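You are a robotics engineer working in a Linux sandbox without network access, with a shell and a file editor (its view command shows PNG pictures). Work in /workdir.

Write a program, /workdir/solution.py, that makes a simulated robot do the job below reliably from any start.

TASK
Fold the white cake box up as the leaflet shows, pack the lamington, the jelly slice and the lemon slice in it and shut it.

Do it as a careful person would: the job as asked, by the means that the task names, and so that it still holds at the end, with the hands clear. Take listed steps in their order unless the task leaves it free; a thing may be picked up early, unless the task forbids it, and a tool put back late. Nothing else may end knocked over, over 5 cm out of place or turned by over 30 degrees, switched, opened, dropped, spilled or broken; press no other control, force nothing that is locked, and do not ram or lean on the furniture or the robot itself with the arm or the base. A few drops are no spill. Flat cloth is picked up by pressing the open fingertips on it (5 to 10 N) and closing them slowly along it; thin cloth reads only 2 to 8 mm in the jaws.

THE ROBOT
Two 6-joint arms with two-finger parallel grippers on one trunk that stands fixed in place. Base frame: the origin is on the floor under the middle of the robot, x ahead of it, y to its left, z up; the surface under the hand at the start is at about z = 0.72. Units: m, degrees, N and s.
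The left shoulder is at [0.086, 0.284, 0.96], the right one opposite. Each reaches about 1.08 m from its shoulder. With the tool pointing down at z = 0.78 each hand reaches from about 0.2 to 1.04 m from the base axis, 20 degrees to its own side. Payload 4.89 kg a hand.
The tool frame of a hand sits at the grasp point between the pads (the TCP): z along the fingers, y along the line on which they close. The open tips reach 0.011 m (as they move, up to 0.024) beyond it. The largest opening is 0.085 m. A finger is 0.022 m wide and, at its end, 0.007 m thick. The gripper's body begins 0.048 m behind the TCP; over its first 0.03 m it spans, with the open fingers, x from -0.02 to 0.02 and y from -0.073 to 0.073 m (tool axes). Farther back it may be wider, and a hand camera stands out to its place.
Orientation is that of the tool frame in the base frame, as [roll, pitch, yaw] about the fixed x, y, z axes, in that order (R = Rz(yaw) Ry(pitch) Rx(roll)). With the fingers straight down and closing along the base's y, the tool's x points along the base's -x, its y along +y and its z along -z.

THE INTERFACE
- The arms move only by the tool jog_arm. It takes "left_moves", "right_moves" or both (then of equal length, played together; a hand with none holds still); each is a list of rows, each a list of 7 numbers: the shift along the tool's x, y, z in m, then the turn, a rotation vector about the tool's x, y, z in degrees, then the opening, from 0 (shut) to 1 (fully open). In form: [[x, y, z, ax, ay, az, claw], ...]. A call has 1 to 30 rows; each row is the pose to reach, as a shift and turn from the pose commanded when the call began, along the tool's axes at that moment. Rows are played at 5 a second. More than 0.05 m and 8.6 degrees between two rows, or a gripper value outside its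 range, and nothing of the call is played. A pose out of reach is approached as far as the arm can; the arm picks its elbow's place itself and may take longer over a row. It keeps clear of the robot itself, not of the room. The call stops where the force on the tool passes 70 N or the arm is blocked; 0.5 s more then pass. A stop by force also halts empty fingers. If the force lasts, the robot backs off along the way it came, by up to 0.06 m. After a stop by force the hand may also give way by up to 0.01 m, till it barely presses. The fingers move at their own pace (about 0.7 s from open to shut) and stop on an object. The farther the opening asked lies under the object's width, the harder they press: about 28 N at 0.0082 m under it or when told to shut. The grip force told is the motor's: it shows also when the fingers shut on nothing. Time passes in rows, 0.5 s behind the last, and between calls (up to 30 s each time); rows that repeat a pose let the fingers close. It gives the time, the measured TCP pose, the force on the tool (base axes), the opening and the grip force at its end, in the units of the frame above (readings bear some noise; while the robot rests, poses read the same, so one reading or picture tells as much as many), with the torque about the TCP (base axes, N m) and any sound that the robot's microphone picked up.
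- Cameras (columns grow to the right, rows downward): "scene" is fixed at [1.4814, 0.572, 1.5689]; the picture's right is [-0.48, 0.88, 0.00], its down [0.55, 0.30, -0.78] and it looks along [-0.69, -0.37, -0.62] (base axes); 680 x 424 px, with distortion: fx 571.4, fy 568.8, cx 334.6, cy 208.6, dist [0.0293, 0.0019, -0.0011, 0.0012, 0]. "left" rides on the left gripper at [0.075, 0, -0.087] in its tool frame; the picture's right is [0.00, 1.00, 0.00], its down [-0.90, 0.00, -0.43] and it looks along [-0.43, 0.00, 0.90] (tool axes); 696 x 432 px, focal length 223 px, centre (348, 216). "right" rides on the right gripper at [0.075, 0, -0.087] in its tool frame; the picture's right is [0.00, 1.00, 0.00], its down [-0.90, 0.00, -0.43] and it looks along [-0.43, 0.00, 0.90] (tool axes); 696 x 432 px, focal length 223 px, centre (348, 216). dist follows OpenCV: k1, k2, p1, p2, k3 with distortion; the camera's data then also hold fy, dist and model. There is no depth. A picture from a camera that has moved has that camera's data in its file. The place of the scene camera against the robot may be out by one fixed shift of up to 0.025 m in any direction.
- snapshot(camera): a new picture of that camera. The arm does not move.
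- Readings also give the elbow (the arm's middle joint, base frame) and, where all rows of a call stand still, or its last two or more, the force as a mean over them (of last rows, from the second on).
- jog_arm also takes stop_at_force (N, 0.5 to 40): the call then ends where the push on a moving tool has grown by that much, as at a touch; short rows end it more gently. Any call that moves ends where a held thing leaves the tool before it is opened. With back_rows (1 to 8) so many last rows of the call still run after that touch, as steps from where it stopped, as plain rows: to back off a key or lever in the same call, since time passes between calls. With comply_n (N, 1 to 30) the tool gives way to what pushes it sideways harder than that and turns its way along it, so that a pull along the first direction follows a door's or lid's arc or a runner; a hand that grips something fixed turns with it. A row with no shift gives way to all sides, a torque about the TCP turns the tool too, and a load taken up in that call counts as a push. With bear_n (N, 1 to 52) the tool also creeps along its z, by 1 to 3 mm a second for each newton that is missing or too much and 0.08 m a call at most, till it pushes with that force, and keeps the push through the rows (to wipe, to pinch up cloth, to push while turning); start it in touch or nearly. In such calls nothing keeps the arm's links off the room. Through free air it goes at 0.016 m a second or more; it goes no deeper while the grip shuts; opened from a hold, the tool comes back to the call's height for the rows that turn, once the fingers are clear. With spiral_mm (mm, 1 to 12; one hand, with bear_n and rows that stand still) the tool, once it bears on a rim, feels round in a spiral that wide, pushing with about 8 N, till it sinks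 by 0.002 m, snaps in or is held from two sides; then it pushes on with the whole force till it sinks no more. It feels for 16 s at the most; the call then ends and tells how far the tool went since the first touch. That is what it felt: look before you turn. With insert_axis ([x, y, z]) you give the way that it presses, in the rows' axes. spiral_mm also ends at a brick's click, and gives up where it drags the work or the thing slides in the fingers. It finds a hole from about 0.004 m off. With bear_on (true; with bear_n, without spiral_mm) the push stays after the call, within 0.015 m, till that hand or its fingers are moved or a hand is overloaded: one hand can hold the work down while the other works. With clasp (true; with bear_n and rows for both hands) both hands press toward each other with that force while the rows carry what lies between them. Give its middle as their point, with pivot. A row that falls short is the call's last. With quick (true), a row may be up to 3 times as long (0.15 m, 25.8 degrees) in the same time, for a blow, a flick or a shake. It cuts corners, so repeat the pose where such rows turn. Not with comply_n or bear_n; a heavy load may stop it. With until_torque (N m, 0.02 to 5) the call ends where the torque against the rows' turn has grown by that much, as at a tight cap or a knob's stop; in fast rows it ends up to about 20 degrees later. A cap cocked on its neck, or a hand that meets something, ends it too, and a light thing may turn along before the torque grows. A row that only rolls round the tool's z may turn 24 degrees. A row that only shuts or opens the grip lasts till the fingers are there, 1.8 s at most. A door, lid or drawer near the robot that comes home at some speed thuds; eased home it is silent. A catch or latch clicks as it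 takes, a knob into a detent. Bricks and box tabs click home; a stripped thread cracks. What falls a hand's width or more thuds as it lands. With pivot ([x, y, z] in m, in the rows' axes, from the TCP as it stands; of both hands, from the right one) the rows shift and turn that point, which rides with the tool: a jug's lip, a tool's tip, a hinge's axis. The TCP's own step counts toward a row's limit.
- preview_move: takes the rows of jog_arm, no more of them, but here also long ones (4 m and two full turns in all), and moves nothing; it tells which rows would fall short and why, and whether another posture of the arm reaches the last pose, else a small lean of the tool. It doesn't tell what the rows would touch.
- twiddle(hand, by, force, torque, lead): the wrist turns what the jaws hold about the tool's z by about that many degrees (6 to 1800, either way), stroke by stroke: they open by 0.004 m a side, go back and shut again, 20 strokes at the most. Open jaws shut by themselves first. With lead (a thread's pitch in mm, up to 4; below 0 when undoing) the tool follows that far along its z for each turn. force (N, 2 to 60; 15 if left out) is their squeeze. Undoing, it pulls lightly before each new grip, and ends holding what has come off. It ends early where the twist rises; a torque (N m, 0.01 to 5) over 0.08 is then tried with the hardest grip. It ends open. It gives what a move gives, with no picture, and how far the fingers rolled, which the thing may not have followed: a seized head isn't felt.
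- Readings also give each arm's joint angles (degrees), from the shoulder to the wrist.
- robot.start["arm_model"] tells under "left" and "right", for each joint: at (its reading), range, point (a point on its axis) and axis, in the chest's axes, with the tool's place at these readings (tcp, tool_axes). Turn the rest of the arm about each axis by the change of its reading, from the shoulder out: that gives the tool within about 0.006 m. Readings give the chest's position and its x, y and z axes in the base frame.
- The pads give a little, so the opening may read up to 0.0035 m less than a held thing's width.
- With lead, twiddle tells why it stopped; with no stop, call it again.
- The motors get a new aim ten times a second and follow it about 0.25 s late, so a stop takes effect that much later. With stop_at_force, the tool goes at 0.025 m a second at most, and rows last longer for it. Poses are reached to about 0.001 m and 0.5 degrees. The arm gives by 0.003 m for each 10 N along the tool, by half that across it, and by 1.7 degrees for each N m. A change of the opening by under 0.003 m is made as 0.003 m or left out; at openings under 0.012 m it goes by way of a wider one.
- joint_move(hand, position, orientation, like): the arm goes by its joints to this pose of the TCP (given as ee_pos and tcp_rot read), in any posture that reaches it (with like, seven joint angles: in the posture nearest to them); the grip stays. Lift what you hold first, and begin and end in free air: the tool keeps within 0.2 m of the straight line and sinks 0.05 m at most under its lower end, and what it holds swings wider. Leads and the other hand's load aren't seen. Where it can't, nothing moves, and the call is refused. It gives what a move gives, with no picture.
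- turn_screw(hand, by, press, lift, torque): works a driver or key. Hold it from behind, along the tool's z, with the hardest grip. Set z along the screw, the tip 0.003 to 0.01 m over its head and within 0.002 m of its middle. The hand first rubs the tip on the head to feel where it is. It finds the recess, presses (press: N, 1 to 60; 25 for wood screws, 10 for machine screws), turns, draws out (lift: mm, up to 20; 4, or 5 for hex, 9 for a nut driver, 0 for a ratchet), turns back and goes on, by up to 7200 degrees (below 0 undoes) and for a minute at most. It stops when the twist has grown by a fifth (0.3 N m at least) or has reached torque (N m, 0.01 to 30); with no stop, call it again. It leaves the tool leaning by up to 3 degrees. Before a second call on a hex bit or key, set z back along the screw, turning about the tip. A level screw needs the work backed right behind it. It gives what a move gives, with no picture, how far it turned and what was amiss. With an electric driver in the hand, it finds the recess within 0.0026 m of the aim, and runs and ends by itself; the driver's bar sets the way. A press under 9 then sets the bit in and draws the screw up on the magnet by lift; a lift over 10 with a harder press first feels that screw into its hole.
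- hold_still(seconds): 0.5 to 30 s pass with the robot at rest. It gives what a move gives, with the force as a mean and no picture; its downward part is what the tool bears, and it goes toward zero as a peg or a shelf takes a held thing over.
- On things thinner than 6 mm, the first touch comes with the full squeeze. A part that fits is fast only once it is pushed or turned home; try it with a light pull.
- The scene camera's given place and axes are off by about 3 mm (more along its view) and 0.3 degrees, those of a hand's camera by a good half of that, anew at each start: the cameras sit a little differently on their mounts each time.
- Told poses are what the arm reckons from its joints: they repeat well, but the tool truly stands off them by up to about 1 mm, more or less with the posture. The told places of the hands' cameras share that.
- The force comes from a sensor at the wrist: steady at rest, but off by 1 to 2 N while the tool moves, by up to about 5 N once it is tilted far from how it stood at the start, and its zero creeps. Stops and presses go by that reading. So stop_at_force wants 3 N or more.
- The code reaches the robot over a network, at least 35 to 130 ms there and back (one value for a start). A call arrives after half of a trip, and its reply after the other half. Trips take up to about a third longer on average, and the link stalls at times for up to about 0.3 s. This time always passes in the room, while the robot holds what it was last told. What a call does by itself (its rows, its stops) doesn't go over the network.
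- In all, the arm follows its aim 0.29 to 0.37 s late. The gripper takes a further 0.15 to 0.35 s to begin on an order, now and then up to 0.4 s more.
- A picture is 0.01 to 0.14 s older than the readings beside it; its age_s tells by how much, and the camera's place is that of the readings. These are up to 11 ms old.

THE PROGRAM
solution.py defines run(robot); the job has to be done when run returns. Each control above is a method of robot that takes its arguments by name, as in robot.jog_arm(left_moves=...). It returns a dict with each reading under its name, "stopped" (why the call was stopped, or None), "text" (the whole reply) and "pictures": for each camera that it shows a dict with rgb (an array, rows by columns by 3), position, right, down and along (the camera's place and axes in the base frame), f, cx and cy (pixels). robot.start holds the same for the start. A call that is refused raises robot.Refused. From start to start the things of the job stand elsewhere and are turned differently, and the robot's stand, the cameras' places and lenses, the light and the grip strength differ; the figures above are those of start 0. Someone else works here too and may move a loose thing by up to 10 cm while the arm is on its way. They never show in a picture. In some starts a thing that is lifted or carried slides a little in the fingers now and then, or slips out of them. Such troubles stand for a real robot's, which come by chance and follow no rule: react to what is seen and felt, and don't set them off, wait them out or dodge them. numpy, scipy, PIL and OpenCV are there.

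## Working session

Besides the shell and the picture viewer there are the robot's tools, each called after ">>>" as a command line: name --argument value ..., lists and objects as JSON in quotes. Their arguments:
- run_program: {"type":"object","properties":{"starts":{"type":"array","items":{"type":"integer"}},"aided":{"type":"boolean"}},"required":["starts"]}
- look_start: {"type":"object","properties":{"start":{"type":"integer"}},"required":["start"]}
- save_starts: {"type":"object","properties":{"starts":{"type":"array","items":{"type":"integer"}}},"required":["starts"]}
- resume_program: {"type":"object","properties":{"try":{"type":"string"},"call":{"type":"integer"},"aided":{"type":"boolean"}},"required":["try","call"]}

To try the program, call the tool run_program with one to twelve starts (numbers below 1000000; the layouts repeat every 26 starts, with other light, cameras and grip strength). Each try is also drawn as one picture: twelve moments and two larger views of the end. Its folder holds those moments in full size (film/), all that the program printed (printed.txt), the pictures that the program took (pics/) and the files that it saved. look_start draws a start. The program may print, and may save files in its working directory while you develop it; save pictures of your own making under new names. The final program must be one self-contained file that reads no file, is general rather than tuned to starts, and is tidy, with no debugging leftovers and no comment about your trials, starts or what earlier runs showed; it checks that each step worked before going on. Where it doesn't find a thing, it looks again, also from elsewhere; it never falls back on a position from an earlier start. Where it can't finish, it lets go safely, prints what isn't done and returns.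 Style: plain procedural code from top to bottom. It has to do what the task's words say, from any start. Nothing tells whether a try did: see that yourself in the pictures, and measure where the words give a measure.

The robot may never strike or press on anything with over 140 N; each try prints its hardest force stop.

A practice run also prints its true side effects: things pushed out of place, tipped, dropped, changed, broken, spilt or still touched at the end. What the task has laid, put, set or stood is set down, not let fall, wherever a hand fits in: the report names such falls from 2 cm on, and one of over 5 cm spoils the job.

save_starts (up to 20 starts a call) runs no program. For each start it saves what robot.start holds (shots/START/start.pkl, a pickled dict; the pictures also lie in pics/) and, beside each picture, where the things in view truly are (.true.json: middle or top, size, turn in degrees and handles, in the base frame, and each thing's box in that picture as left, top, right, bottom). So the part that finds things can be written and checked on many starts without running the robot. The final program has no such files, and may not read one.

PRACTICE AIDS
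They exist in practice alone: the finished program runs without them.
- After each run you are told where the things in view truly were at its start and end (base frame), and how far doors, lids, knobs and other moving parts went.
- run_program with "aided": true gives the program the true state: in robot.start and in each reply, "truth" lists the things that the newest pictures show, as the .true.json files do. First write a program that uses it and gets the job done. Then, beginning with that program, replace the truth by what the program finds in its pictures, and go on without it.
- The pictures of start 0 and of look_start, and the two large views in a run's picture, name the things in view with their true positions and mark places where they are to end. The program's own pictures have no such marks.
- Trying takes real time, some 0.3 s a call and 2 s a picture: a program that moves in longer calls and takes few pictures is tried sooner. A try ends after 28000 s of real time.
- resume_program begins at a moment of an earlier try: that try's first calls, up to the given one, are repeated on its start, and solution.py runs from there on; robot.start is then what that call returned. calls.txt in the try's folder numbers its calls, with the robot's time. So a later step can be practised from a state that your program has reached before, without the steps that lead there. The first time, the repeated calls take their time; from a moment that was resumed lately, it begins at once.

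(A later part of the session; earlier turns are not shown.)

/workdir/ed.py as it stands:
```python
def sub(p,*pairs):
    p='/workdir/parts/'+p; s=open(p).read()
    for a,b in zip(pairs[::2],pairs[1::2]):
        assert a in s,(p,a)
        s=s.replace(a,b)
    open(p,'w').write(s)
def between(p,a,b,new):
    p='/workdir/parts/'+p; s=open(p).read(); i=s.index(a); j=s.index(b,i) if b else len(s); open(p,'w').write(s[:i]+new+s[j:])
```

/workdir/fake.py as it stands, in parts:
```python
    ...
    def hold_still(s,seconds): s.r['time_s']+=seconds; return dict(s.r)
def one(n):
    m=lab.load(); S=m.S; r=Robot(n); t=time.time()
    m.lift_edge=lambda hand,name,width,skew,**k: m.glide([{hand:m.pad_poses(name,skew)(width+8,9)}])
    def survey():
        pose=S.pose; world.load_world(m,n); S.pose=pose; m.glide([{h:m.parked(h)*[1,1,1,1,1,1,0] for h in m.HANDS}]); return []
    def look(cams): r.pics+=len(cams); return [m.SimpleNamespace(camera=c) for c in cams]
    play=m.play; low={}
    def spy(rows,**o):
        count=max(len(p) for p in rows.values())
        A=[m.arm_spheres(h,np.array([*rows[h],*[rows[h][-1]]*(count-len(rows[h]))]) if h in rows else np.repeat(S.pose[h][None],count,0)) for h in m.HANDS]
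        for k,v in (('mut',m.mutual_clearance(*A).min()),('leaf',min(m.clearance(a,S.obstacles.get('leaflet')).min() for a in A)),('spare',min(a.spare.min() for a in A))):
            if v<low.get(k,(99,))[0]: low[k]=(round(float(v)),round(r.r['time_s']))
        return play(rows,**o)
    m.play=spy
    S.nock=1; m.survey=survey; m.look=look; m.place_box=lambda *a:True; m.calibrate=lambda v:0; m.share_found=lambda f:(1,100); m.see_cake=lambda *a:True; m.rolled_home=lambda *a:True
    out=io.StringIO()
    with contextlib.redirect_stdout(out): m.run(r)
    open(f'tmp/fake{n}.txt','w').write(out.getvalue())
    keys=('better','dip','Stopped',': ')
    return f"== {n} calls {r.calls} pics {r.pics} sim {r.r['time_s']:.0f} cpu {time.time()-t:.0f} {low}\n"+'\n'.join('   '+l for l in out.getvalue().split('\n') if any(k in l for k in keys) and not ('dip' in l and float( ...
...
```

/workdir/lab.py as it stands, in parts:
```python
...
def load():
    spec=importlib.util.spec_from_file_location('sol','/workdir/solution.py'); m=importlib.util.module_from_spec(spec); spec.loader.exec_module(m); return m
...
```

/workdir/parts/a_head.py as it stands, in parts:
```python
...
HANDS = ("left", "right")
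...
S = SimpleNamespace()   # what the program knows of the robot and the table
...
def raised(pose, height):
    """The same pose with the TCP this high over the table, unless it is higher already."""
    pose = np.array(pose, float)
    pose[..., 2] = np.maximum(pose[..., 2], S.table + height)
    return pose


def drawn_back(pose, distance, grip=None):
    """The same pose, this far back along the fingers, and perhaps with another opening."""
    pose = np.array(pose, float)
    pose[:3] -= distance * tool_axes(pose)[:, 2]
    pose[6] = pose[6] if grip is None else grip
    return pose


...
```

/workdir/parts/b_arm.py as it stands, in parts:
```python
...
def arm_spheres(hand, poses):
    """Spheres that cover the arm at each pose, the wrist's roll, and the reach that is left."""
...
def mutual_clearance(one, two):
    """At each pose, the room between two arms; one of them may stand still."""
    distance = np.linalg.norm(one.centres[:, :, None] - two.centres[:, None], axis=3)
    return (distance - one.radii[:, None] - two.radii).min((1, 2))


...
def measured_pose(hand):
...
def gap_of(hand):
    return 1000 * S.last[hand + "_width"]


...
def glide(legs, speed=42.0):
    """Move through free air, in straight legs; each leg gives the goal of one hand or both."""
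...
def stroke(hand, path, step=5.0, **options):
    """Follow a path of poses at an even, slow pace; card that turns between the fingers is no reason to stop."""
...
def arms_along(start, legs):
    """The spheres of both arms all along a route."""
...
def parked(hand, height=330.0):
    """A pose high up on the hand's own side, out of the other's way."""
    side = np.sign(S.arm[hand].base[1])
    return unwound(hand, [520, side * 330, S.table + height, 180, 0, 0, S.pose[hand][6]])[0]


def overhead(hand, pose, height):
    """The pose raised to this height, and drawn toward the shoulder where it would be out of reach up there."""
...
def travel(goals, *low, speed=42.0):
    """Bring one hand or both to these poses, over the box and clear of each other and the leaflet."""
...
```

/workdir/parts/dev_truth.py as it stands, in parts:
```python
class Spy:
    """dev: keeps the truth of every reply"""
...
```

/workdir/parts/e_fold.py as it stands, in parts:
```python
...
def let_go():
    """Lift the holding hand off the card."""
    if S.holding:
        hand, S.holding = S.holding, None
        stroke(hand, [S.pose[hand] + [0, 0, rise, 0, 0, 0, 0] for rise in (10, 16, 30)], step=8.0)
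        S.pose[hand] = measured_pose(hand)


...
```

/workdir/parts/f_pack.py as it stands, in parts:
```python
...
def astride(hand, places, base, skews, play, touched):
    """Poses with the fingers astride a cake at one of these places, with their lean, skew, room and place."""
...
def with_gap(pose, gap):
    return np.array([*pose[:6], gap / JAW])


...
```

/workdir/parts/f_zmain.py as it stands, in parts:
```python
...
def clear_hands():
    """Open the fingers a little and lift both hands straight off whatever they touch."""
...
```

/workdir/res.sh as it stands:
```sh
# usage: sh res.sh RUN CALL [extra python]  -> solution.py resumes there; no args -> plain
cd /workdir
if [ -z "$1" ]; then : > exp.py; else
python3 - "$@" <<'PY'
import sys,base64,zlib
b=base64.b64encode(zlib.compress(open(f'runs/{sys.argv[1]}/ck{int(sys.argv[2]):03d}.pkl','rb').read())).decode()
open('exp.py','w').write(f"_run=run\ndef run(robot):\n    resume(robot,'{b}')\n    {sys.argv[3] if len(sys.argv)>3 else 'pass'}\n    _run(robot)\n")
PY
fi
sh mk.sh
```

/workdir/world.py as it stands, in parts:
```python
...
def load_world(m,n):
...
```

```bash
cd /workdir && python3 - <<'E'
s=open('/workdir/fake.py').read()
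s=s.replace("low[k]=(round(float(v)),round(r.r['time_s']))","low[k]=(round(float(v)),round(r.r['time_s']),'/'.join(f.name for f in __import__('traceback').extract_stack()[-5:-1]) if v<2 else '',pair(A) if k=='mut' and v<2 else '')")
s=s.replace("def one(n):","""def pair(A):
    a,b=A; d=np.linalg.norm(a.centres[:,:,None]-b.centres[:,None],axis=3)-a.radii[:,None]-b.radii
    return tuple(int(x) for x in np.unravel_index(d.argmin(),d.shape))+(len(d),)
def one(n):""")
open('/workdir/fake.py','w').write(s)
E
OMP_NUM_THREADS=1 timeout 570 python3 fake.py 2 3 5 6 16 20 22 23 24 25 > tmp/fa.txt 2>&1; cut -c1-270 tmp/fa.txt
```

```text
== 2 calls 232 pics 65 sim 679 cpu 42 {'leaf': (5, 472, '', ''), 'mut': (-12, 95, 'run/do_steps/fold_flat_panel/stroke', (30, 20, 4, 31)), 'spare': (30, 504, '', '')}
   64 better place right side [620.  78.  13.] 11 of 12 151 (array([610., 120.,  13.]), 'left')
   608 better place lid [610. 120.  13.] 1 of 1 2 (array([550.,   0.,  13.]), 'left')
== 3 calls 234 pics 65 sim 662 cpu 44 {'leaf': (3, 475, '', ''), 'mut': (7, 158, '', ''), 'spare': (-3, 571, 'do_steps/pack_cake/carry/glide', '')}
   130 better place right front ear [667.   8. -43.] 9 of 10 153 (array([ 550.,    0., -148.]), 'left')
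   600 better place lid [ 550.    0. -148.] 1 of 1 6 (array([ 550.,    0., -118.]), 'left')
== 5 calls 209 pics 61 sim 598 cpu 15 {'leaf': (26, 561, '', ''), 'mut': (-3, 78, 'run/do_steps/fold_flat_panel/stroke', (30, 11, 4, 31)), 'spare': (28, 493, '', '')}

== 6 calls 229 pics 65 sim 651 cpu 40 {'leaf': (28, 0, '', ''), 'mut': (-3, 430, 'run/do_steps/fold_flat_panel/stroke', (0, 4, 11, 11)), 'spare': (21, 420, '', '')}
   61 better place right side [ 679. -128.    3.] 9 of 12 151 (array([550.,   0., -27.]), 'left')
   439 better place back wall [550.   0. -27.] 3 of 3 11 (array([550.,   0., -72.]), 'left')
== 16 calls 228 pics 63 sim 655 cpu 29 {'leaf': (16, 75, '', ''), 'mut': (-7, 115, 'run/do_steps/fold_ear/stroke', (29, 26, 23, 30)), 'spare': (22, 532, '', '')}
   139 better place right front ear [671.  44. -30.] 10 of 10 85 (array([610.,   0., -15.]), 'left')
== 20 calls 215 pics 61 sim 632 cpu 15 {'leaf': (9, 264, '', ''), 'mut': (-2, 39, 'run/do_steps/fold_flat_panel/stroke', (30, 9, 20, 31)), 'spare': (25, 495, '', '')}
```

```bash
cd /workdir && python3 -c "
from ed import *
sub('e_fold.py','poses / [25, 25, 25, 15, 6, 6, 0.5]','poses / [4, 4, 4, 4, 2, 2, 0.2]')" && sh res.sh && cat > tmp/hang.py <<'E'
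import sys,faulthandler; sys.path.insert(0,'/workdir'); faulthandler.dump_traceback_later(100,exit=True)
import fake; print(fake.one(int(sys.argv[1])))
E
OMP_NUM_THREADS=1 python3 tmp/hang.py 22 2>&1 | head -30
```

```text
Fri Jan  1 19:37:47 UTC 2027
Timeout (0:01:40)!
Thread 0x00007f63e40a7780 (most recent call first):
  File "/workdir/solution.py", line 238 in clearance
  File "/workdir/solution.py", line 226 in room_clearance
  File "/workdir/solution.py", line 1641 in astride
  File "/workdir/solution.py", line 1675 in packing_plan
  File "/workdir/solution.py", line 1846 in steps_with_room
  File "/workdir/solution.py", line 1867 in better_place
  File "/workdir/solution.py", line 1903 in make_room
  File "/workdir/solution.py", line 1763 in pack_cake
  File "/workdir/solution.py", line 1983 in do_steps
  File "/workdir/solution.py", line 1996 in run
  File "/workdir/fake.py", line 41 in one
  File "/workdir/tmp/hang.py", line 2 in <module>
```

```bash
cd /workdir && cat > tmp/pk.py <<'E'
import sys; sys.path.insert(0,'/workdir'); import lab,world,numpy as np
m=lab.load(); S=m.S; np.set_printoptions(precision=0,linewidth=220); S.last={'time_s':0}
names=['f']*10+['h']*13+['w3']*4+['w1']*5+['fore']*9+['up']*7
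for n in [int(a) for a in sys.argv[1:]] or world.LAYOUTS:
    world.load_world(m,n); out=[]
    for name in m.CAKES:
        best=None
        for h in m.HANDS:
            p=m.astride(h,[S.blocks[name][0]],10,m.CAKE_SKEWS,14,(name,'board')); k=(p.room.clip(max=20)-0.1*abs(p.leans)-0.4*abs(p.skews)).argmax() if p.room.max()>10 else p.room.argmax()
            if best is None or p.room[k]>best[0]: best=(p.room[k],h,p.leans[k],p.skews[k],p.poses[k])
        r,h,l,s,pose=best; a=m.arm_spheres(h,np.array([pose,m.raised(pose,120)]))
        d=(S.obstacles['leaflet'].query(a.centres)[0]-a.radii).min(0)
        if r<12: out.append(f"{name[:5]} {S.blocks[name][0]} room {r:.0f} {h} lean {l} skew {s} spare {a.spare.min():.0f} leaf {d.min():.0f} {names[d.argmin()]}{d.argmin()}")
    if out: print(n,S.leaflet,*out,sep='\n   ')
E
python3 tmp/pk.py
```

```text
1
   [ 654. -270.   97.]
   lamin [1039.   31.  155.] room 8 left lean 48 skew 0 spare 22 leaf 193 f9
3
   [ 616. -334.   89.]
   lamin [1040.  -93.   11.] room 8 right lean -48 skew -20 spare 20 leaf 8 fore40
   jelly [1031.  -19.    4.] room 8 right lean 48 skew 10 spare 22 leaf 10 fore40
   lemon [1023.   56.    9.] room 11 left lean -48 skew 0 spare 20 leaf 262 w326
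16
   [ 631. -282.   87.]
   lemon [1005.  186.  -86.] room 10 left lean -42 skew 10 spare 18 leaf 391 f0
22
   [ 604. -355.   88.]
   lamin [ 981. -174.  169.] room 11 right lean 18 skew 0 spare 35 leaf 11 w131
   jelly [ 962. -246.  162.] room 9 right lean 36 skew -30 spare 69 leaf 9 w131
   lemon [ 943. -319.  167.] room -1 right lean -6 skew -30 spare 10 leaf -1 w129
23
   [ 638. -253.   89.]
   lemon [ 999.  -48. -167.] room 7 left lean 42 skew -30 spare 15 leaf 119 f8
25
   [ 743. -255.  100.]
   lamin [952.  93.  49.] room 10 left lean -42 skew 0 spare 18 leaf 136 h21
```

```bash
cd /workdir && python3 -c "
from ed import *
sub('f_pack.py','if len(places) and pick.room.max() > 0:','if len(places) and pick.room.max() > -6:',
'(pick.room[:, None] > 0) &','(pick.room[:, None] > -6) &',
'glide([{hand: raised(S.pose[hand], height)}], speed=20.0)','glide([{hand: overhead(hand, S.pose[hand], height)}], speed=20.0)')
between('f_zmain.py','def clear_hands','def recover','''def clear_hands():
    \"\"\"Open the fingers a little, lift both hands off whatever they touch and park them.\"\"\"
    let_go()
    S.carrier = None
    for hand in HANDS:
        S.pose[hand] = measured_pose(hand)
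        gap = gap_of(hand)
        if S.pose[hand][2] < S.table + S.over and 1.5 < gap < 45:
            stroke(hand, [with_gap(S.pose[hand], max(gap + 10, 26))] * 4)
    above = {hand: overhead(hand, S.pose[hand], S.over) for hand in HANDS}
    room = mutual_clearance(*arms_along(S.pose, [above]))
    if room.min() >= min(room[0], 0):
        glide([above], speed=15.0)
    travel({hand: parked(hand) for hand in HANDS})


''')
sub('f_zmain.py','''        clear_hands()
        glide([{hand: overhead(hand, S.pose[hand], 300) for hand in HANDS}])
''','''        clear_hands()
''')
" && sh res.sh && (OMP_NUM_THREADS=1 timeout 1200 python3 fake.py > tmp/fa.txt 2>&1 &) ; sleep 560; cut -c1-250 tmp/fa.txt
```

```text
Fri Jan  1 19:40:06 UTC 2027
== 0 calls 213 pics 61 sim 624 cpu 18 {'leaf': (9, 587, '', ''), 'mut': (12, 603, '', ''), 'spare': (30, 479, '', '')}

== 1 calls 230 pics 65 sim 661 cpu 55 {'leaf': (6, 461, '', ''), 'mut': (9, 75, '', ''), 'spare': (14, 503, '', '')}
   135 better place right front ear [637.  49. -32.] 7 of 10 152 (array([610.,  40., -17.]), 'left')
   436 better place back wall [610.  40. -17.] 3 of 3 11 (array([550.,   0., -77.]), 'left')
   568 travel dip 5.7 3
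== 2 calls 235 pics 65 sim 690 cpu 49 {'leaf': (5, 479, '', ''), 'mut': (9, 98, '', ''), 'spare': (30, 511, '', '')}
   65 better place right side [620.  78.  13.] 11 of 12 153 (array([610., 120.,  13.]), 'left')
   616 better place lid [610. 120.  13.] 1 of 1 2 (array([550.,   0.,  13.]), 'left')
== 3 calls 237 pics 65 sim 674 cpu 51 {'leaf': (3, 488, '', ''), 'mut': (13, 74, '', ''), 'spare': (9, 565, '', '')}
   137 better place right front ear [667.   8. -43.] 9 of 10 153 (array([ 550.,    0., -148.]), 'left')
   611 better place lid [ 550.    0. -148.] 1 of 1 6 (array([ 550.,    0., -118.]), 'left')
== 4 calls 224 pics 63 sim 653 cpu 30 {'leaf': (17, 370, '', ''), 'spare': (23, 103, '', ''), 'mut': (8, 116, '', '')}
   261 better place front wall [721. 145. -74.] 7 of 7 99 (array([610.,   0., -14.]), 'left')
== 5 calls 209 pics 61 sim 604 cpu 16 {'leaf': (24, 91, '', ''), 'mut': (12, 580, '', ''), 'spare': (30, 496, '', '')}

== 6 calls 229 pics 65 sim 652 cpu 49 {'leaf': (28, 0, '', ''), 'mut': (12, 627, '', ''), 'spare': (21, 419, '', '')}
   61 better place right side [ 679. -128.    3.] 9 of 12 151 (array([550.,   0., -27.]), 'left')
   438 better place back wall [550.   0. -27.] 3 of 3 11 (array([550.,   0., -72.]), 'left')
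== 7 calls 234 pics 63 sim 696 cpu 42 {'leaf': (11, 655, '', ''), 'mut': (13, 91, '', ''), 'spare': (29, 525, '', '')}
   165 better place right front ear [747. 223. -27.] 10 of 10 145 (array([ 490.,   80., -147.]), 'left')
== 8 calls 232 pics 65 sim 690 cpu 57 {'leaf': (5, 650, '', ''), 'spare': (25, 516, '', ''), 'mut': (13, 81, '', '')}
   144 better place right front ear [685.  86. -85.] 9 of 10 151 (array([ 520.,   80., -130.]), 'left')
   627 better place lid [ 520.   80. -130.] 1 of 1 3 (array([ 550.,    0., -115.]), 'left')
== 9 calls 218 pics 63 sim 634 cpu 28 {'leaf': (28, 0, '', ''), 'spare': (21, 128, '', ''), 'mut': (9, 80, '', '')}
   139 better place right front ear [ 807. -166.   65.] 10 of 10 56 (array([ 610., -160.,  110.]), 'left')
== 10 calls 229 pics 65 sim 655 cpu 66 {'leaf': (23, 577, '', ''), 'spare': (24, 37, '', ''), 'mut': (12, 473, '', '')}
   102 better place left front ear [744. -10. -73.] 8 of 11 153 (array([580.,   0., -13.]), 'left')
   443 better place back wall [580.   0. -13.] 3 of 3 13 (array([550.,   0., -73.]), 'left')
== 11 calls 226 pics 63 sim 662 cpu 22 {'leaf': (26, 84, '', ''), 'mut': (9, 84, '', ''), 'spare': (18, 130, '', '')}
   153 better place right front ear [ 766. -252.  104.] 10 of 10 11 (array([550.,   0., 104.]), 'left')
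== 12 calls 249 pics 65 sim 717 cpu 53 {'leaf': (9, 439, '', ''), 'mut': (6, 439, '', ''), 'spare': (28, 35, '', '')}
   73 better place right side [630. 122.   8.] 11 of 12 152 (array([640., 160.,   8.]), 'left')
   644 better place lid [640. 160.   8.] 1 of 1 2 (array([550.,  40.,   8.]), 'left')
== 13 calls 217 pics 63 sim 622 cpu 32 {'leaf': (28, 0, '', ''), 'mut': (12, 600, '', ''), 'spare': (22, 507, '', '')}
   100 better place left front ear [ 807. -226.   44.] 11 of 11 66 (array([670., -40., 104.]), 'left')
== 14 calls 228 pics 65 sim 664 cpu 57 {'leaf': (3, 624, '', ''), 'mut': (10, 433, '', ''), 'spare': (34, 597, '', '')}
   70 better place right side [680.  43. -13.] 9 of 12 156 (array([580., 120., -13.]), 'left')
   451 better place back wall [580. 120. -13.] 3 of 3 19 (array([ 550.,    0., -103.]), 'left')
== 15 calls 231 pics 65 sim 665 cpu 44 {'leaf': (28, 0, '', ''), 'spare': (27, 356, '', ''), 'mut': (12, 643, '', '')}
   63 better place right side [ 834. -195.   65.] 6 of 12 152 (array([ 670., -200.,   50.]), 'left')
   333 better place left wing [ 670. -200.   50.] 6 of 6 7 (array([610., -40., 110.]), 'left')
   382 travel dip 6.6 9
== 16 calls 230 pics 63 sim 667 cpu 37 {'leaf': (16, 78, '', ''), 'mut': (9, 78, '', ''), 'spare': (22, 541, '', '')}
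   148 better place right front ear [671.  44. -30.] 10 of 10 77 (array([610.,   0., -15.]), 'left')
== 18 calls 234 pics 67 sim 663 cpu 56 {'leaf': (28, 0, '', ''), 'spare': (19, 639, '', ''), 'mut': (12, 212, '', '')}
   62 better place right side [ 866. -181.   66.] 7 of 12 155 (array([ 700., -120.,  -54.]), 'right')
   376 better place right wing [ 700. -120.  -54.] 2 of 5 152 (array([ 790., -200.,  -54.]), 'left')
   458 better place back wall [ 790. -200.  -54.] 3 of 3 15 (array([670., -40.,  66.]), 'left')
== 19 calls 218 pics 63 sim 626 cpu 28 {'leaf': (28, 0, '', ''), 'mut': (12, 604, '', ''), 'spare': (26, 406, '', '')}
   104 better place left front ear [ 765. -241.   45.] 11 of 11 49 (array([640., -80., 105.]), 'left')
== 20 calls 215 pics 61 sim 634 cpu 20 {'leaf': (9, 264, '', ''), 'mut': (9, 292, '', ''), 'spare': (28, 280, '', '')}

== 21 calls 221 pics 63 sim 636 cpu 19 {'leaf': (21, 154, '', ''), 'mut': (8, 155, '', ''), 'spare': (12, 561, '', '')}
   563 better place lid [ 700. -149.   74.] 1 of 1 2 (array([550.,   0.,  74.]), 'left')
== 22 calls 234 pics 65 sim 656 cpu 56 {'leaf': (3, 576, '', ''), 'mut': (11, 425, '', ''), 'spare': (-8, 572, 'do_steps/pack_cake/travel/glide', '')}
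   65 better place right side [609. -41. -11.] 9 of 12 154 (array([580.,   0., -11.]), 'left')
   435 better place back wall [580.   0. -11.] 3 of 3 13 (array([550.,   0., -71.]), 'left')
== 23 calls 228 pics 63 sim 667 cpu 27 {'leaf': (8, 255, '', ''), 'mut': (12, 640, '', ''), 'spare': (14, 580, '', '')}
   221 better place right back ear [650. 108.  32.] 8 of 8 46 (array([610.,   0., -13.]), 'left')
== 24 calls 225 pics 65 sim 651 cpu 53 {'leaf': (12, 246, '', ''), 'spare': (23, 502, '', ''), 'mut': (12, 256, '', '')}
   66 better place right side [755.  82. -20.] 9 of 12 152 (array([550.,  80.,  40.]), 'left')
   435 better place back wall [550.  80.  40.] 3 of 3 39 (array([490.,   0.,  85.]), 'left')
== 25 calls 217 pics 63 sim 625 cpu 36 {'leaf': (23, 93, '', ''), 'mut': (12, 445, '', ''), 'spare': (18, 445, '', '')}
   376 better place flap [503.  59.  33.] 4 of 4 124 (array([640.,   0.,   3.]), 'left')
```

```bash
cd /workdir && python3 -c "
from ed import *
sub('f_pack.py','travel({hand: raised(drawn_back(plan.pick, 100), 105), other','travel({hand: overhead(hand, drawn_back(plan.pick, 100), 105), other')
sub('dev.py','''    print(f\"{S.last['time_s']:.0f}\", *[round(x,1) if isinstance(x,float) else x for x in a])''','''    log(f\"{S.last['time_s']:.0f}\", *[round(x,1) if isinstance(x,float) else x for x in a])''',
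'''print('   >>',extra)''','''log('   >>',extra)''',
'def note(*a):','''_print=print
def log(*a):
    if getattr(S,'tofile',0):
        with open('log.txt','a') as f: _print(*a,file=f)
    else: _print(*a)
def print(*a):
    _print(*a)
    if getattr(S,'tofile',0): log('!!',*a)
def note(*a):''')
sub('dev_truth.py','S.calls=0; S.T={}','S.tofile=not getattr(S,\"nock\",0); S.calls=0; S.T={}','S.last=last; S.robot=Spy(robot)','S.tofile=1; S.last=last; S.robot=Spy(robot)')
" && sh res.sh && OMP_NUM_THREADS=1 timeout 400 python3 fake.py 22 3 | cut -c1-250
```

```text
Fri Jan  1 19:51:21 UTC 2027
== 22 calls 234 pics 65 sim 656 cpu 53 {'leaf': (3, 575, '', ''), 'mut': (11, 425, '', ''), 'spare': (3, 574, '', '')}
   65 better place right side [609. -41. -11.] 9 of 12 154 (array([580.,   0., -11.]), 'left')
   435 better place back wall [580.   0. -11.] 3 of 3 13 (array([550.,   0., -71.]), 'left')
== 3 calls 237 pics 65 sim 674 cpu 52 {'leaf': (3, 488, '', ''), 'mut': (13, 74, '', ''), 'spare': (9, 565, '', '')}
   137 better place right front ear [667.   8. -43.] 9 of 10 153 (array([ 550.,    0., -148.]), 'left')
   611 better place lid [ 550.    0. -148.] 1 of 1 6 (array([ 550.,    0., -118.]), 'left')
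```

>>> run_program --starts '[40,41,42,70,45,46,47,49,50,51,64,89]' --aided true

```text
start 40: the program ran to its end; ended at 962 s after 424 calls; force stops 0; side effects: none; picture: runs/045_start40/film.png
truly, at the start (base frame, m): white cake box middle [0.68, 0.043, 0.721], turned 77.0 degrees; lamington middle [1.008, 0.167, 0.743], turned 166.0 degrees; white cake box inside top [0.678, 0.044, 0.723], turned 77.0 degrees; jelly slice middle [0.985, 0.095, 0.742], turned 159.0 degrees; lemon slice middle [0.962, 0.024, 0.742], turned 164.0 degrees; white cake box right back ear middle [0.594, 0.174, 0.721], turned to 0.0 degrees (shut 90.0, open 0.0); cake box leaflet middle [0.623, -0.246, 0.853], turned 180.0 degrees; white cake box right lid wing middle [0.482, 0.189, 0.721], turned to 0.0 degrees (shut 90.0, open 0.0); white cake box right side middle [0.704, 0.149, 0.721], turned to -0.0 degrees (shut 90.0, open 0.0); white cake box back wall middle [0.569, 0.069, 0.721], turned to -0.0 degrees (shut 90.0, open 0.0); white cake box lid middle [0.464, 0.093, 0.721], turned to 0.0 degrees (shut 90.0, open 0.0); white cake box left back ear middle [0.546, -0.037, 0.721], turned to 0.0 degrees (shut 90.0, open 0.0); white cake box left side middle [0.655, -0.062, 0.721], turned to -0.0 degrees (shut 90.0, open 0.0); white cake box right front ear middle [0.813, 0.123, 0.721], turned to -0.0 degrees (shut 90.0, open 0.0); white cake box left lid wing middle [0.439, -0.002, 0.721], turned to 0.0 degrees (shut 90.0, open 0.0); white cake box lid flap middle [0.363, 0.116, 0.721], turned to 0.0 degrees (shut 90.0, open 0.0)
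truly, at the end (base frame, m): white cake box inside top [0.554, 0.002, 0.723], turned -14.0 degrees; cake box leaflet middle [0.624, -0.248, 0.853], turned 180.0 degrees; white cake box wall top middle [0.533, -0.08, 0.774], turned to 92.3 degrees (shut 90.0, open 0.0); white cake box front wall middle [0.533, -0.084, 0.748], turned to 89.5 degrees (shut 90.0, open 0.0); white cake box back wall middle [0.575, 0.086, 0.748], turned to 87.7 degrees (shut 90.0, open 0.0); white cake box inner wall middle [0.534, -0.077, 0.748], turned to 88.2 degrees (shut 90.0, open 0.0); white cake box lid flap middle [0.535, -0.073, 0.749], turned to 84.9 degrees (shut 90.0, open 0.0); white cake box lid middle [0.555, 0.007, 0.773], turned to 93.5 degrees (shut 90.0, open 0.0); white cake box left lid wing middle [0.481, 0.023, 0.752], turned to 93.1 degrees (shut 90.0, open 0.0); white cake box left side middle [0.474, 0.021, 0.748], turned to 89.5 degrees (shut 90.0, open 0.0); white cake box right lid wing middle [0.628, -0.014, 0.752], turned to 92.8 degrees (shut 90.0, open 0.0); white cake box right side middle [0.633, -0.019, 0.748], turned to 89.5 degrees (shut 90.0, open 0.0); dusting cloth middle [0.822, -0.512, 0.773], its own corners [[0.719, -0.405, 0.774], [0.713, -0.609, 0.773], [0.919, -0.616, 0.773], [0.925, -0.411, 0.774]], 100% lying open
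truly, parts that move: white cake box right back ear turns from 90 (shut) to 0 (open) degrees: 0 at the start, -25.4 to 158.6 on the way, 89.5 at the end; white cake box right lid wing turns from 90 (shut) to 0 (open) degrees: 0 at the start, 0 to 159.7 on the way, 92.8 at the end; white cake box right side turns from 90 (shut) to 0 (open) degrees: -0 at the start, -0 to 145.5 on the way, 89.5 at the end; white cake box back wall turns from 90 (shut) to 0 (open) degrees: -0 at the start, -0.1 to 88.2 on the way, 87.7 at the end; white cake box lid turns from 90 (shut) to 0 (open) degrees: 0 at the start, -0.8 to 93.5 on the way, 93.5 at the end; white cake box left back ear turns from 90 (shut) to 0 (open) degrees: 0 at the start, -26.2 to 158 on the way, 89.5 at the end; white cake box left side turns from 90 (shut) to 0 (open) degrees: -0 at the start, -0 to 145.7 on the way, 89.5 at the end; white cake box right front ear turns from 90 (shut) to 0 (open) degrees: -0 at the start, -25.5 to 152.6 on the way, 89.6 at the end
jelly slice: a hand was stopped on its way: stopped in row 1 (left hand): the held thing left the tool; the commanded pose is now the measured one
The box is folded, packed and shut.

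start 41: the program ran to its end; ended at 929 s after 393 calls; force stops 0; side effects: none; picture: runs/045_start41/film.png
truly, at the start (base frame, m): white cake box middle [0.834, -0.195, 0.721], turned 155.0 degrees; lamington middle [0.736, 0.073, 0.743], turned -52.0 degrees; white cake box inside top [0.833, -0.197, 0.723], turned 155.0 degrees; jelly slice middle [0.798, 0.115, 0.742], turned -59.0 degrees; lemon slice middle [0.86, 0.157, 0.742], turned -54.0 degrees; white cake box right back ear middle [0.688, -0.251, 0.721], turned to 0.0 degrees (shut 90.0, open 0.0); white cake box right lid wing middle [0.65, -0.357, 0.721], turned to 0.0 degrees (shut 90.0, open 0.0); white cake box back wall middle [0.785, -0.298, 0.721], turned to -0.0 degrees (shut 90.0, open 0.0); white cake box lid middle [0.739, -0.395, 0.721], turned to 0.0 degrees (shut 90.0, open 0.0); white cake box right side middle [0.736, -0.149, 0.721], turned to -0.0 degrees (shut 90.0, open 0.0); white cake box lid flap middle [0.695, -0.489, 0.721], turned to 0.0 degrees (shut 90.0, open 0.0); white cake box left lid wing middle [0.826, -0.44, 0.721], turned to 0.0 degrees (shut 90.0, open 0.0); small serving board middle [0.798, 0.115, 0.725], turned -56.0 degrees; white cake box left back ear middle [0.884, -0.343, 0.721], turned to 0.0 degrees (shut 90.0, open 0.0); white cake box left side middle [0.932, -0.241, 0.721], turned to -0.0 degrees (shut 90.0, open 0.0); white cake box right front ear middle [0.784, -0.047, 0.721], turned to -0.0 degrees (shut 90.0, open 0.0)
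truly, at the end (base frame, m): white cake box inside top [0.672, -0.161, 0.723], turned 140.0 degrees; white cake box back wall middle [0.617, -0.227, 0.748], turned to 87.9 degrees (shut 90.0, open 0.0); white cake box lid middle [0.668, -0.165, 0.773], turned to 93.1 degrees (shut 90.0, open 0.0); white cake box right lid wing middle [0.611, -0.114, 0.752], turned to 91.5 degrees (shut 90.0, open 0.0); white cake box left lid wing middle [0.729, -0.211, 0.752], turned to 91.4 degrees (shut 90.0, open 0.0); white cake box right side middle [0.61, -0.108, 0.748], turned to 89.4 degrees (shut 90.0, open 0.0); white cake box left side middle [0.736, -0.212, 0.748], turned to 89.4 degrees (shut 90.0, open 0.0); white cake box wall top middle [0.726, -0.095, 0.775], turned to 86.6 degrees (shut 90.0, open 0.0); white cake box lid flap middle [0.721, -0.102, 0.75], turned to 86.1 degrees (shut 90.0, open 0.0); white cake box inner wall middle [0.724, -0.098, 0.749], turned to 93.2 degrees (shut 90.0, open 0.0); white cake box right front ear middle [0.685, -0.062, 0.748], turned to 89.6 degrees (shut 90.0, open 0.0); white cake box front wall middle [0.728, -0.093, 0.748], turned to 89.5 degrees (shut 90.0, open 0.0)
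truly, parts that move: white cake box right back ear turns from 90 (shut) to 0 (open) degrees: 0 at the start, -20.7 to 157.1 on the way, 89.5 at the end; white cake box right lid wing turns from 90 (shut) to 0 (open) degrees: 0 at the start, 0 to 158.1 on the way, 91.5 at the end; white cake box back wall turns from 90 (shut) to 0 (open) degrees: -0 at the start, -0.1 to 87.9 on the way, 87.9 at the end; white cake box lid turns from 90 (shut) to 0 (open) degrees: 0 at the start, -0.3 to 93.1 on the way, 93.1 at the end; white cake box right side turns from 90 (shut) to 0 (open) degrees: -0 at the start, -0 to 143.7 on the way, 89.4 at the end; white cake box lid flap turns from 90 (shut) to 0 (open) degrees: 0 at the start, 0 to 118.2 on the way, 86.1 at the end; white cake box left lid wing turns from 90 (shut) to 0 (open) degrees: 0 at the start, 0 to 157.9 on the way, 91.4 at the end; white cake box left back ear turns from 90 (shut) to 0 (open) degrees: 0 at the start, -25.9 to 158 on the way, 89.7 at the end
The box is folded, packed and shut.

start 42: the program ran to its end; ended at 933 s after 385 calls; force stops 0; side effects: none; picture: runs/045_start42/film.png
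truly, at the start (base frame, m): white cake box middle [0.671, 0.044, 0.721], turned 60.0 degrees; lamington middle [0.856, 0.181, 0.743], turned -84.0 degrees; white cake box inside top [0.669, 0.044, 0.723], turned 60.0 degrees; jelly slice middle [0.93, 0.184, 0.742], turned -91.0 degrees; lemon slice middle [1.005, 0.186, 0.742], turned -86.0 degrees; cake box leaflet middle [0.631, -0.282, 0.853], turned 177.0 degrees; white cake box left side middle [0.616, -0.05, 0.721], turned to -0.0 degrees (shut 90.0, open 0.0); white cake box left front ear middle [0.713, -0.106, 0.721], turned to -0.0 degrees (shut 90.0, open 0.0); white cake box left back ear middle [0.519, 0.007, 0.721], turned to 0.0 degrees (shut 90.0, open 0.0); white cake box front wall middle [0.769, -0.014, 0.721], turned to -0.0 degrees (shut 90.0, open 0.0); white cake box wall top middle [0.794, -0.029, 0.721], turned to -0.0 degrees (shut 90.0, open 0.0); white cake box inner wall middle [0.82, -0.044, 0.721], turned to -0.0 degrees (shut 90.0, open 0.0); white cake box back wall middle [0.573, 0.101, 0.721], turned to -0.0 degrees (shut 90.0, open 0.0); white cake box right back ear middle [0.628, 0.194, 0.721], turned to 0.0 degrees (shut 90.0, open 0.0); white cake box right lid wing middle [0.526, 0.241, 0.721], turned to 0.0 degrees (shut 90.0, open 0.0); white cake box left lid wing middle [0.428, 0.073, 0.721], turned to 0.0 degrees (shut 90.0, open 0.0)
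truly, at the end (base frame, m): lamington middle [0.633, -0.037, 0.736], turned 163.0 degrees; jelly slice middle [0.654, 0.026, 0.735], turned 73.0 degrees; lemon slice middle [0.594, 0.045, 0.735], turned 73.0 degrees; cake box leaflet middle [0.631, -0.282, 0.853], turned 177.0 degrees; white cake box left side middle [0.592, -0.078, 0.748], turned to 89.5 degrees (shut 90.0, open 0.0); white cake box left lid wing middle [0.59, -0.071, 0.752], turned to 92.7 degrees (shut 90.0, open 0.0); white cake box right lid wing middle [0.634, 0.074, 0.752], turned to 92.9 degrees (shut 90.0, open 0.0); white cake box right side middle [0.639, 0.079, 0.748], turned to 89.6 degrees (shut 90.0, open 0.0); white cake box left back ear middle [0.52, -0.025, 0.748], turned to 89.5 degrees (shut 90.0, open 0.0); white cake box back wall middle [0.532, 0.026, 0.748], turned to 87.7 degrees (shut 90.0, open 0.0); white cake box lid middle [0.609, 0.002, 0.773], turned to 93.4 degrees (shut 90.0, open 0.0); white cake box wall top middle [0.695, -0.024, 0.775], turned to 88.3 degrees (shut 90.0, open 0.0)
truly, parts that move: white cake box left side turns from 90 (shut) to 0 (open) degrees: -0 at the start, -0 to 145.7 on the way, 89.5 at the end; white cake box left front ear turns from 90 (shut) to 0 (open) degrees: -0 at the start, -26.1 to 153.8 on the way, 89.6 at the end; white cake box left back ear turns from 90 (shut) to 0 (open) degrees: 0 at the start, -26 to 158.8 on the way, 89.5 at the end; white cake box front wall turns from 90 (shut) to 0 (open) degrees: -0 at the start, -0 to 90.6 on the way, 89.5 at the end; white cake box wall top turns from 90 (shut) to 0 (open) degrees: -0 at the start, -0 to 143.8 on the way, 88.3 at the end; white cake box inner wall turns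 from 90 (shut) to 0 (open) degrees: -0 at the start, -0 to 108 on the way, 91 at the end; white cake box back wall turns from 90 (shut) to 0 (open) degrees: -0 at the start, -0.1 to 90.5 on the way, 87.7 at the end; white cake box right back ear turns from 90 (shut) to 0 (open) degrees: 0 at the start, -26 to 159.7 on the way, 89.5 at the end
The box is folded, packed and shut.

start 70: the program ran to its end; ended at 898 s after 387 calls; force stops 0; side effects: none; picture: runs/045_start70/film.png
truly, at the start (base frame, m): white cake box middle [0.866, -0.181, 0.721], turned 156.0 degrees; lamington middle [0.832, 0.238, 0.743], turned 167.0 degrees; white cake box inside top [0.866, -0.182, 0.723], turned 156.0 degrees; jelly slice middle [0.811, 0.167, 0.742], turned 160.0 degrees; lemon slice middle [0.789, 0.095, 0.742], turned 165.0 degrees; white cake box right back ear middle [0.722, -0.239, 0.721], turned to 0.0 degrees (shut 90.0, open 0.0); white cake box right lid wing middle [0.686, -0.346, 0.721], turned to 0.0 degrees (shut 90.0, open 0.0); white cake box right side middle [0.768, -0.137, 0.721], turned to -0.0 degrees (shut 90.0, open 0.0); small serving board middle [0.811, 0.167, 0.725], turned 163.0 degrees; white cake box back wall middle [0.82, -0.284, 0.721], turned to -0.0 degrees (shut 90.0, open 0.0); white cake box lid middle [0.776, -0.383, 0.721], turned to 0.0 degrees (shut 90.0, open 0.0); white cake box lid flap middle [0.734, -0.477, 0.721], turned to 0.0 degrees (shut 90.0, open 0.0); white cake box right front ear middle [0.814, -0.034, 0.721], turned to -0.0 degrees (shut 90.0, open 0.0); white cake box left lid wing middle [0.864, -0.426, 0.721], turned to 0.0 degrees (shut 90.0, open 0.0); white cake box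 left back ear middle [0.919, -0.327, 0.721], turned to 0.0 degrees (shut 90.0, open 0.0)
truly, at the end (base frame, m): white cake box middle [0.618, 0.002, 0.721], turned -11.0 degrees; white cake box inside top [0.618, 0.003, 0.723], turned -11.0 degrees; white cake box wall top middle [0.602, -0.08, 0.775], turned to 89.9 degrees (shut 90.0, open 0.0); white cake box left back ear middle [0.582, 0.094, 0.748], turned to 89.5 degrees (shut 90.0, open 0.0); white cake box front wall middle [0.601, -0.084, 0.748], turned to 89.5 degrees (shut 90.0, open 0.0); white cake box inner wall middle [0.602, -0.077, 0.748], turned to 90.6 degrees (shut 90.0, open 0.0); white cake box back wall middle [0.634, 0.088, 0.748], turned to 87.8 degrees (shut 90.0, open 0.0); white cake box lid flap middle [0.603, -0.073, 0.749], turned to 85.2 degrees (shut 90.0, open 0.0); white cake box left lid wing middle [0.544, 0.02, 0.752], turned to 92.8 degrees (shut 90.0, open 0.0); white cake box left side middle [0.537, 0.017, 0.748], turned to 89.4 degrees (shut 90.0, open 0.0); white cake box lid middle [0.619, 0.008, 0.773], turned to 93.3 degrees (shut 90.0, open 0.0)
truly, parts that move: white cake box right back ear turns from 90 (shut) to 0 (open) degrees: 0 at the start, -24.4 to 159.6 on the way, 89.5 at the end; white cake box right lid wing turns from 90 (shut) to 0 (open) degrees: 0 at the start, 0 to 157.8 on the way, 91.6 at the end; white cake box right side turns from 90 (shut) to 0 (open) degrees: -0 at the start, -0 to 145.1 on the way, 89.5 at the end; white cake box back wall turns from 90 (shut) to 0 (open) degrees: -0 at the start, -0.1 to 88.5 on the way, 87.8 at the end; white cake box lid turns from 90 (shut) to 0 (open) degrees: 0 at the start, -0.6 to 93.3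 on the way, 93.3 at the end; white cake box lid flap turns from 90 (shut) to 0 (open) degrees: 0 at the start, 0 to 116 on the way, 85.2 at the end; white cake box right front ear turns from 90 (shut) to 0 (open) degrees: -0 at the start, -24.4 to 152.1 on the way, 89.6 at the end; white cake box left lid wing turns from 90 (shut) to 0 (open) degrees: 0 at the start, 0 to 160.4 on the way, 92.8 at the end
The box is folded, packed and shut.

start 45: the program ran to its end; ended at 875 s after 376 calls; force stops 0; side effects: none; picture: runs/045_start45/film.png
truly, at the start (base frame, m): white cake box middle [0.765, -0.241, 0.721], turned 135.0 degrees; lamington middle [0.863, 0.081, 0.743], turned -17.0 degrees; white cake box inside top [0.764, -0.242, 0.723], turned 135.0 degrees; jelly slice middle [0.89, 0.151, 0.742], turned -24.0 degrees; lemon slice middle [0.917, 0.221, 0.742], turned -19.0 degrees; white cake box right lid wing middle [0.537, -0.331, 0.721], turned to 0.0 degrees (shut 90.0, open 0.0); white cake box right back ear middle [0.609, -0.244, 0.721], turned to 0.0 degrees (shut 90.0, open 0.0); white cake box lid middle [0.609, -0.397, 0.721], turned to 0.0 degrees (shut 90.0, open 0.0); white cake box back wall middle [0.685, -0.321, 0.721], turned to -0.0 degrees (shut 90.0, open 0.0); white cake box right side middle [0.689, -0.164, 0.721], turned to -0.0 degrees (shut 90.0, open 0.0); white cake box lid flap middle [0.536, -0.47, 0.721], turned to 0.0 degrees (shut 90.0, open 0.0); white cake box left lid wing middle [0.675, -0.469, 0.721], turned to 0.0 degrees (shut 90.0, open 0.0); white cake box left back ear middle [0.762, -0.397, 0.721], turned to 0.0 degrees (shut 90.0, open 0.0); white cake box right front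 ear middle [0.769, -0.085, 0.721], turned to -0.0 degrees (shut 90.0, open 0.0); white cake box left side middle [0.842, -0.318, 0.721], turned to -0.0 degrees (shut 90.0, open 0.0); small serving board middle [0.89, 0.151, 0.725], turned -21.0 degrees
truly, at the end (base frame, m): white cake box inside top [0.617, -0.041, 0.723], turned -165.0 degrees; white cake box back wall middle [0.64, -0.124, 0.748], turned to 87.7 degrees (shut 90.0, open 0.0); white cake box right lid wing middle [0.544, -0.064, 0.752], turned to 91.7 degrees (shut 90.0, open 0.0); white cake box right side middle [0.538, -0.061, 0.748], turned to 89.6 degrees (shut 90.0, open 0.0); white cake box wall top middle [0.594, 0.041, 0.774], turned to 93.0 degrees (shut 90.0, open 0.0); white cake box lid middle [0.618, -0.046, 0.773], turned to 93.5 degrees (shut 90.0, open 0.0); white cake box front wall middle [0.594, 0.044, 0.748], turned to 89.5 degrees (shut 90.0, open 0.0); white cake box inner wall middle [0.595, 0.038, 0.748], turned to 87.5 degrees (shut 90.0, open 0.0); white cake box lid flap middle [0.596, 0.034, 0.749], turned to 84.9 degrees (shut 90.0, open 0.0)
truly, parts that move: white cake box right lid wing turns from 90 (shut) to 0 (open) degrees: 0 at the start, 0 to 158.2 on the way, 91.7 at the end; white cake box right back ear turns from 90 (shut) to 0 (open) degrees: 0 at the start, -25.7 to 158.6 on the way, 89.5 at the end; white cake box lid turns from 90 (shut) to 0 (open) degrees: 0 at the start, -0.3 to 93.6 on the way, 93.5 at the end; white cake box back wall turns from 90 (shut) to 0 (open) degrees: -0 at the start, -0.1 to 88.2 on the way, 87.7 at the end; white cake box right side turns from 90 (shut) to 0 (open) degrees: -0 at the start, -0 to 145.5 on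 the way, 89.6 at the end; white cake box lid flap turns from 90 (shut) to 0 (open) degrees: 0 at the start, 0 to 118.3 on the way, 84.9 at the end; white cake box left lid wing turns from 90 (shut) to 0 (open) degrees: 0 at the start, 0 to 158.6 on the way, 91.9 at the end; white cake box left back ear turns from 90 (shut) to 0 (open) degrees: 0 at the start, -22.1 to 157.4 on the way, 89.5 at the end
The box is folded, packed and shut.

start 46: the program ran to its end; ended at 684 s after 268 calls; force stops 0; side effects: none; picture: runs/045_start46/film.png
truly, at the start (base frame, m): white cake box middle [0.582, 0.028, 0.721], turned 23.0 degrees; lamington middle [0.963, 0.08, 0.743], turned 133.0 degrees; white cake box inside top [0.581, 0.03, 0.723], turned 23.0 degrees; jelly slice middle [0.905, 0.032, 0.742], turned 126.0 degrees; lemon slice middle [0.847, -0.016, 0.742], turned 131.0 degrees; white cake box right back ear middle [0.636, 0.174, 0.721], turned to 0.0 degrees (shut 90.0, open 0.0); white cake box right lid wing middle [0.582, 0.273, 0.721], turned to 0.0 degrees (shut 90.0, open 0.0); white cake box lid middle [0.494, 0.231, 0.721], turned to 0.0 degrees (shut 90.0, open 0.0); white cake box back wall middle [0.537, 0.132, 0.721], turned to -0.0 degrees (shut 90.0, open 0.0); cake box leaflet middle [0.769, -0.249, 0.853], turned -164.0 degrees; white cake box right side middle [0.681, 0.071, 0.721], turned to -0.0 degrees (shut 90.0, open 0.0); white cake box lid flap middle [0.453, 0.326, 0.721], turned to 0.0 degrees (shut 90.0, open 0.0); white cake box left lid wing middle [0.403, 0.195, 0.721], turned to 0.0 degrees (shut 90.0, open 0.0); white cake box left back ear middle [0.438, 0.088, 0.721], turned to 0.0 degrees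 (shut 90.0, open 0.0); white cake box inner wall middle [0.65, -0.13, 0.721], turned to -0.0 degrees (shut 90.0, open 0.0); white cake box wall top middle [0.639, -0.103, 0.721], turned to -0.0 degrees (shut 90.0, open 0.0)
truly, at the end (base frame, m): white cake box middle [0.58, 0.025, 0.722], turned 23.0 degrees; lamington middle [0.963, 0.08, 0.743], turned 133.0 degrees; white cake box inside top [0.579, 0.027, 0.723], turned 23.0 degrees; jelly slice middle [0.905, 0.032, 0.742], turned 126.0 degrees; lemon slice middle [0.847, -0.016, 0.742], turned 131.0 degrees; white cake box lid flap middle [0.453, 0.324, 0.722], turned to 0.0 degrees (shut 90.0, open 0.0); white cake box right lid wing middle [0.582, 0.27, 0.722], turned to 0.0 degrees (shut 90.0, open 0.0); white cake box lid middle [0.493, 0.229, 0.721], turned to 0.0 degrees (shut 90.0, open 0.0); cake box leaflet middle [0.769, -0.249, 0.853], turned -164.0 degrees; white cake box right back ear middle [0.598, 0.122, 0.751], turned to 92.5 degrees (shut 90.0, open 0.0); white cake box left lid wing middle [0.402, 0.194, 0.722], turned to 0.3 degrees (shut 90.0, open 0.0); white cake box back wall middle [0.536, 0.13, 0.721], turned to -0.0 degrees (shut 90.0, open 0.0); white cake box left back ear middle [0.496, 0.083, 0.751], turned to 84.7 degrees (shut 90.0, open 0.0); white cake box wall top middle [0.627, -0.084, 0.766], turned to 47.6 degrees (shut 90.0, open 0.0); white cake box inner wall middle [0.617, -0.061, 0.777], turned to 64.1 degrees (shut 90.0, open 0.0); white cake box left front ear middle [0.563, -0.074, 0.751], turned to 86.8 degrees (shut 90.0, open 0.0)
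truly, parts that move: white cake box right back ear turns from 90 (shut) to 0 (open) degrees: 0 at the start, -23.9 to 159.5 on the way, 92.5 at the end; white cake box right lid wing turns from 90 (shut) to 0 (open) degrees: 0 at the start, 0 to 0 on the way, 0 at the end; white cake box lid turns from 90 (shut) to 0 (open) degrees: 0 at the start, -0.2 to 0 on the way, 0 at the end; white cake box back wall turns from 90 (shut) to 0 (open) degrees: -0 at the start, -0 to 0.7 on the way, -0 at the end; white cake box right side turns from 90 (shut) to 0 (open) degrees: -0 at the start, -0 to 144.9 on the way, 84.7 at the end; white cake box lid flap turns from 90 (shut) to 0 (open) degrees: 0 at the start, 0 to 0 on the way, 0 at the end; white cake box left lid wing turns from 90 (shut) to 0 (open) degrees: 0 at the start, 0 to 0.3 on the way, 0.3 at the end; white cake box left back ear turns from 90 (shut) to 0 (open) degrees: 0 at the start, -26.1 to 161.3 on the way, 84.7 at the end
front wall: the hands have no room
Stopped: front wall did not come right. Not done: front wall, left wing, right wing, flap, back wall, cakes, lid.

start 47: the program ran to its end; ended at 984 s after 427 calls; force stops 0; side effects: none; picture: runs/045_start47/film.png
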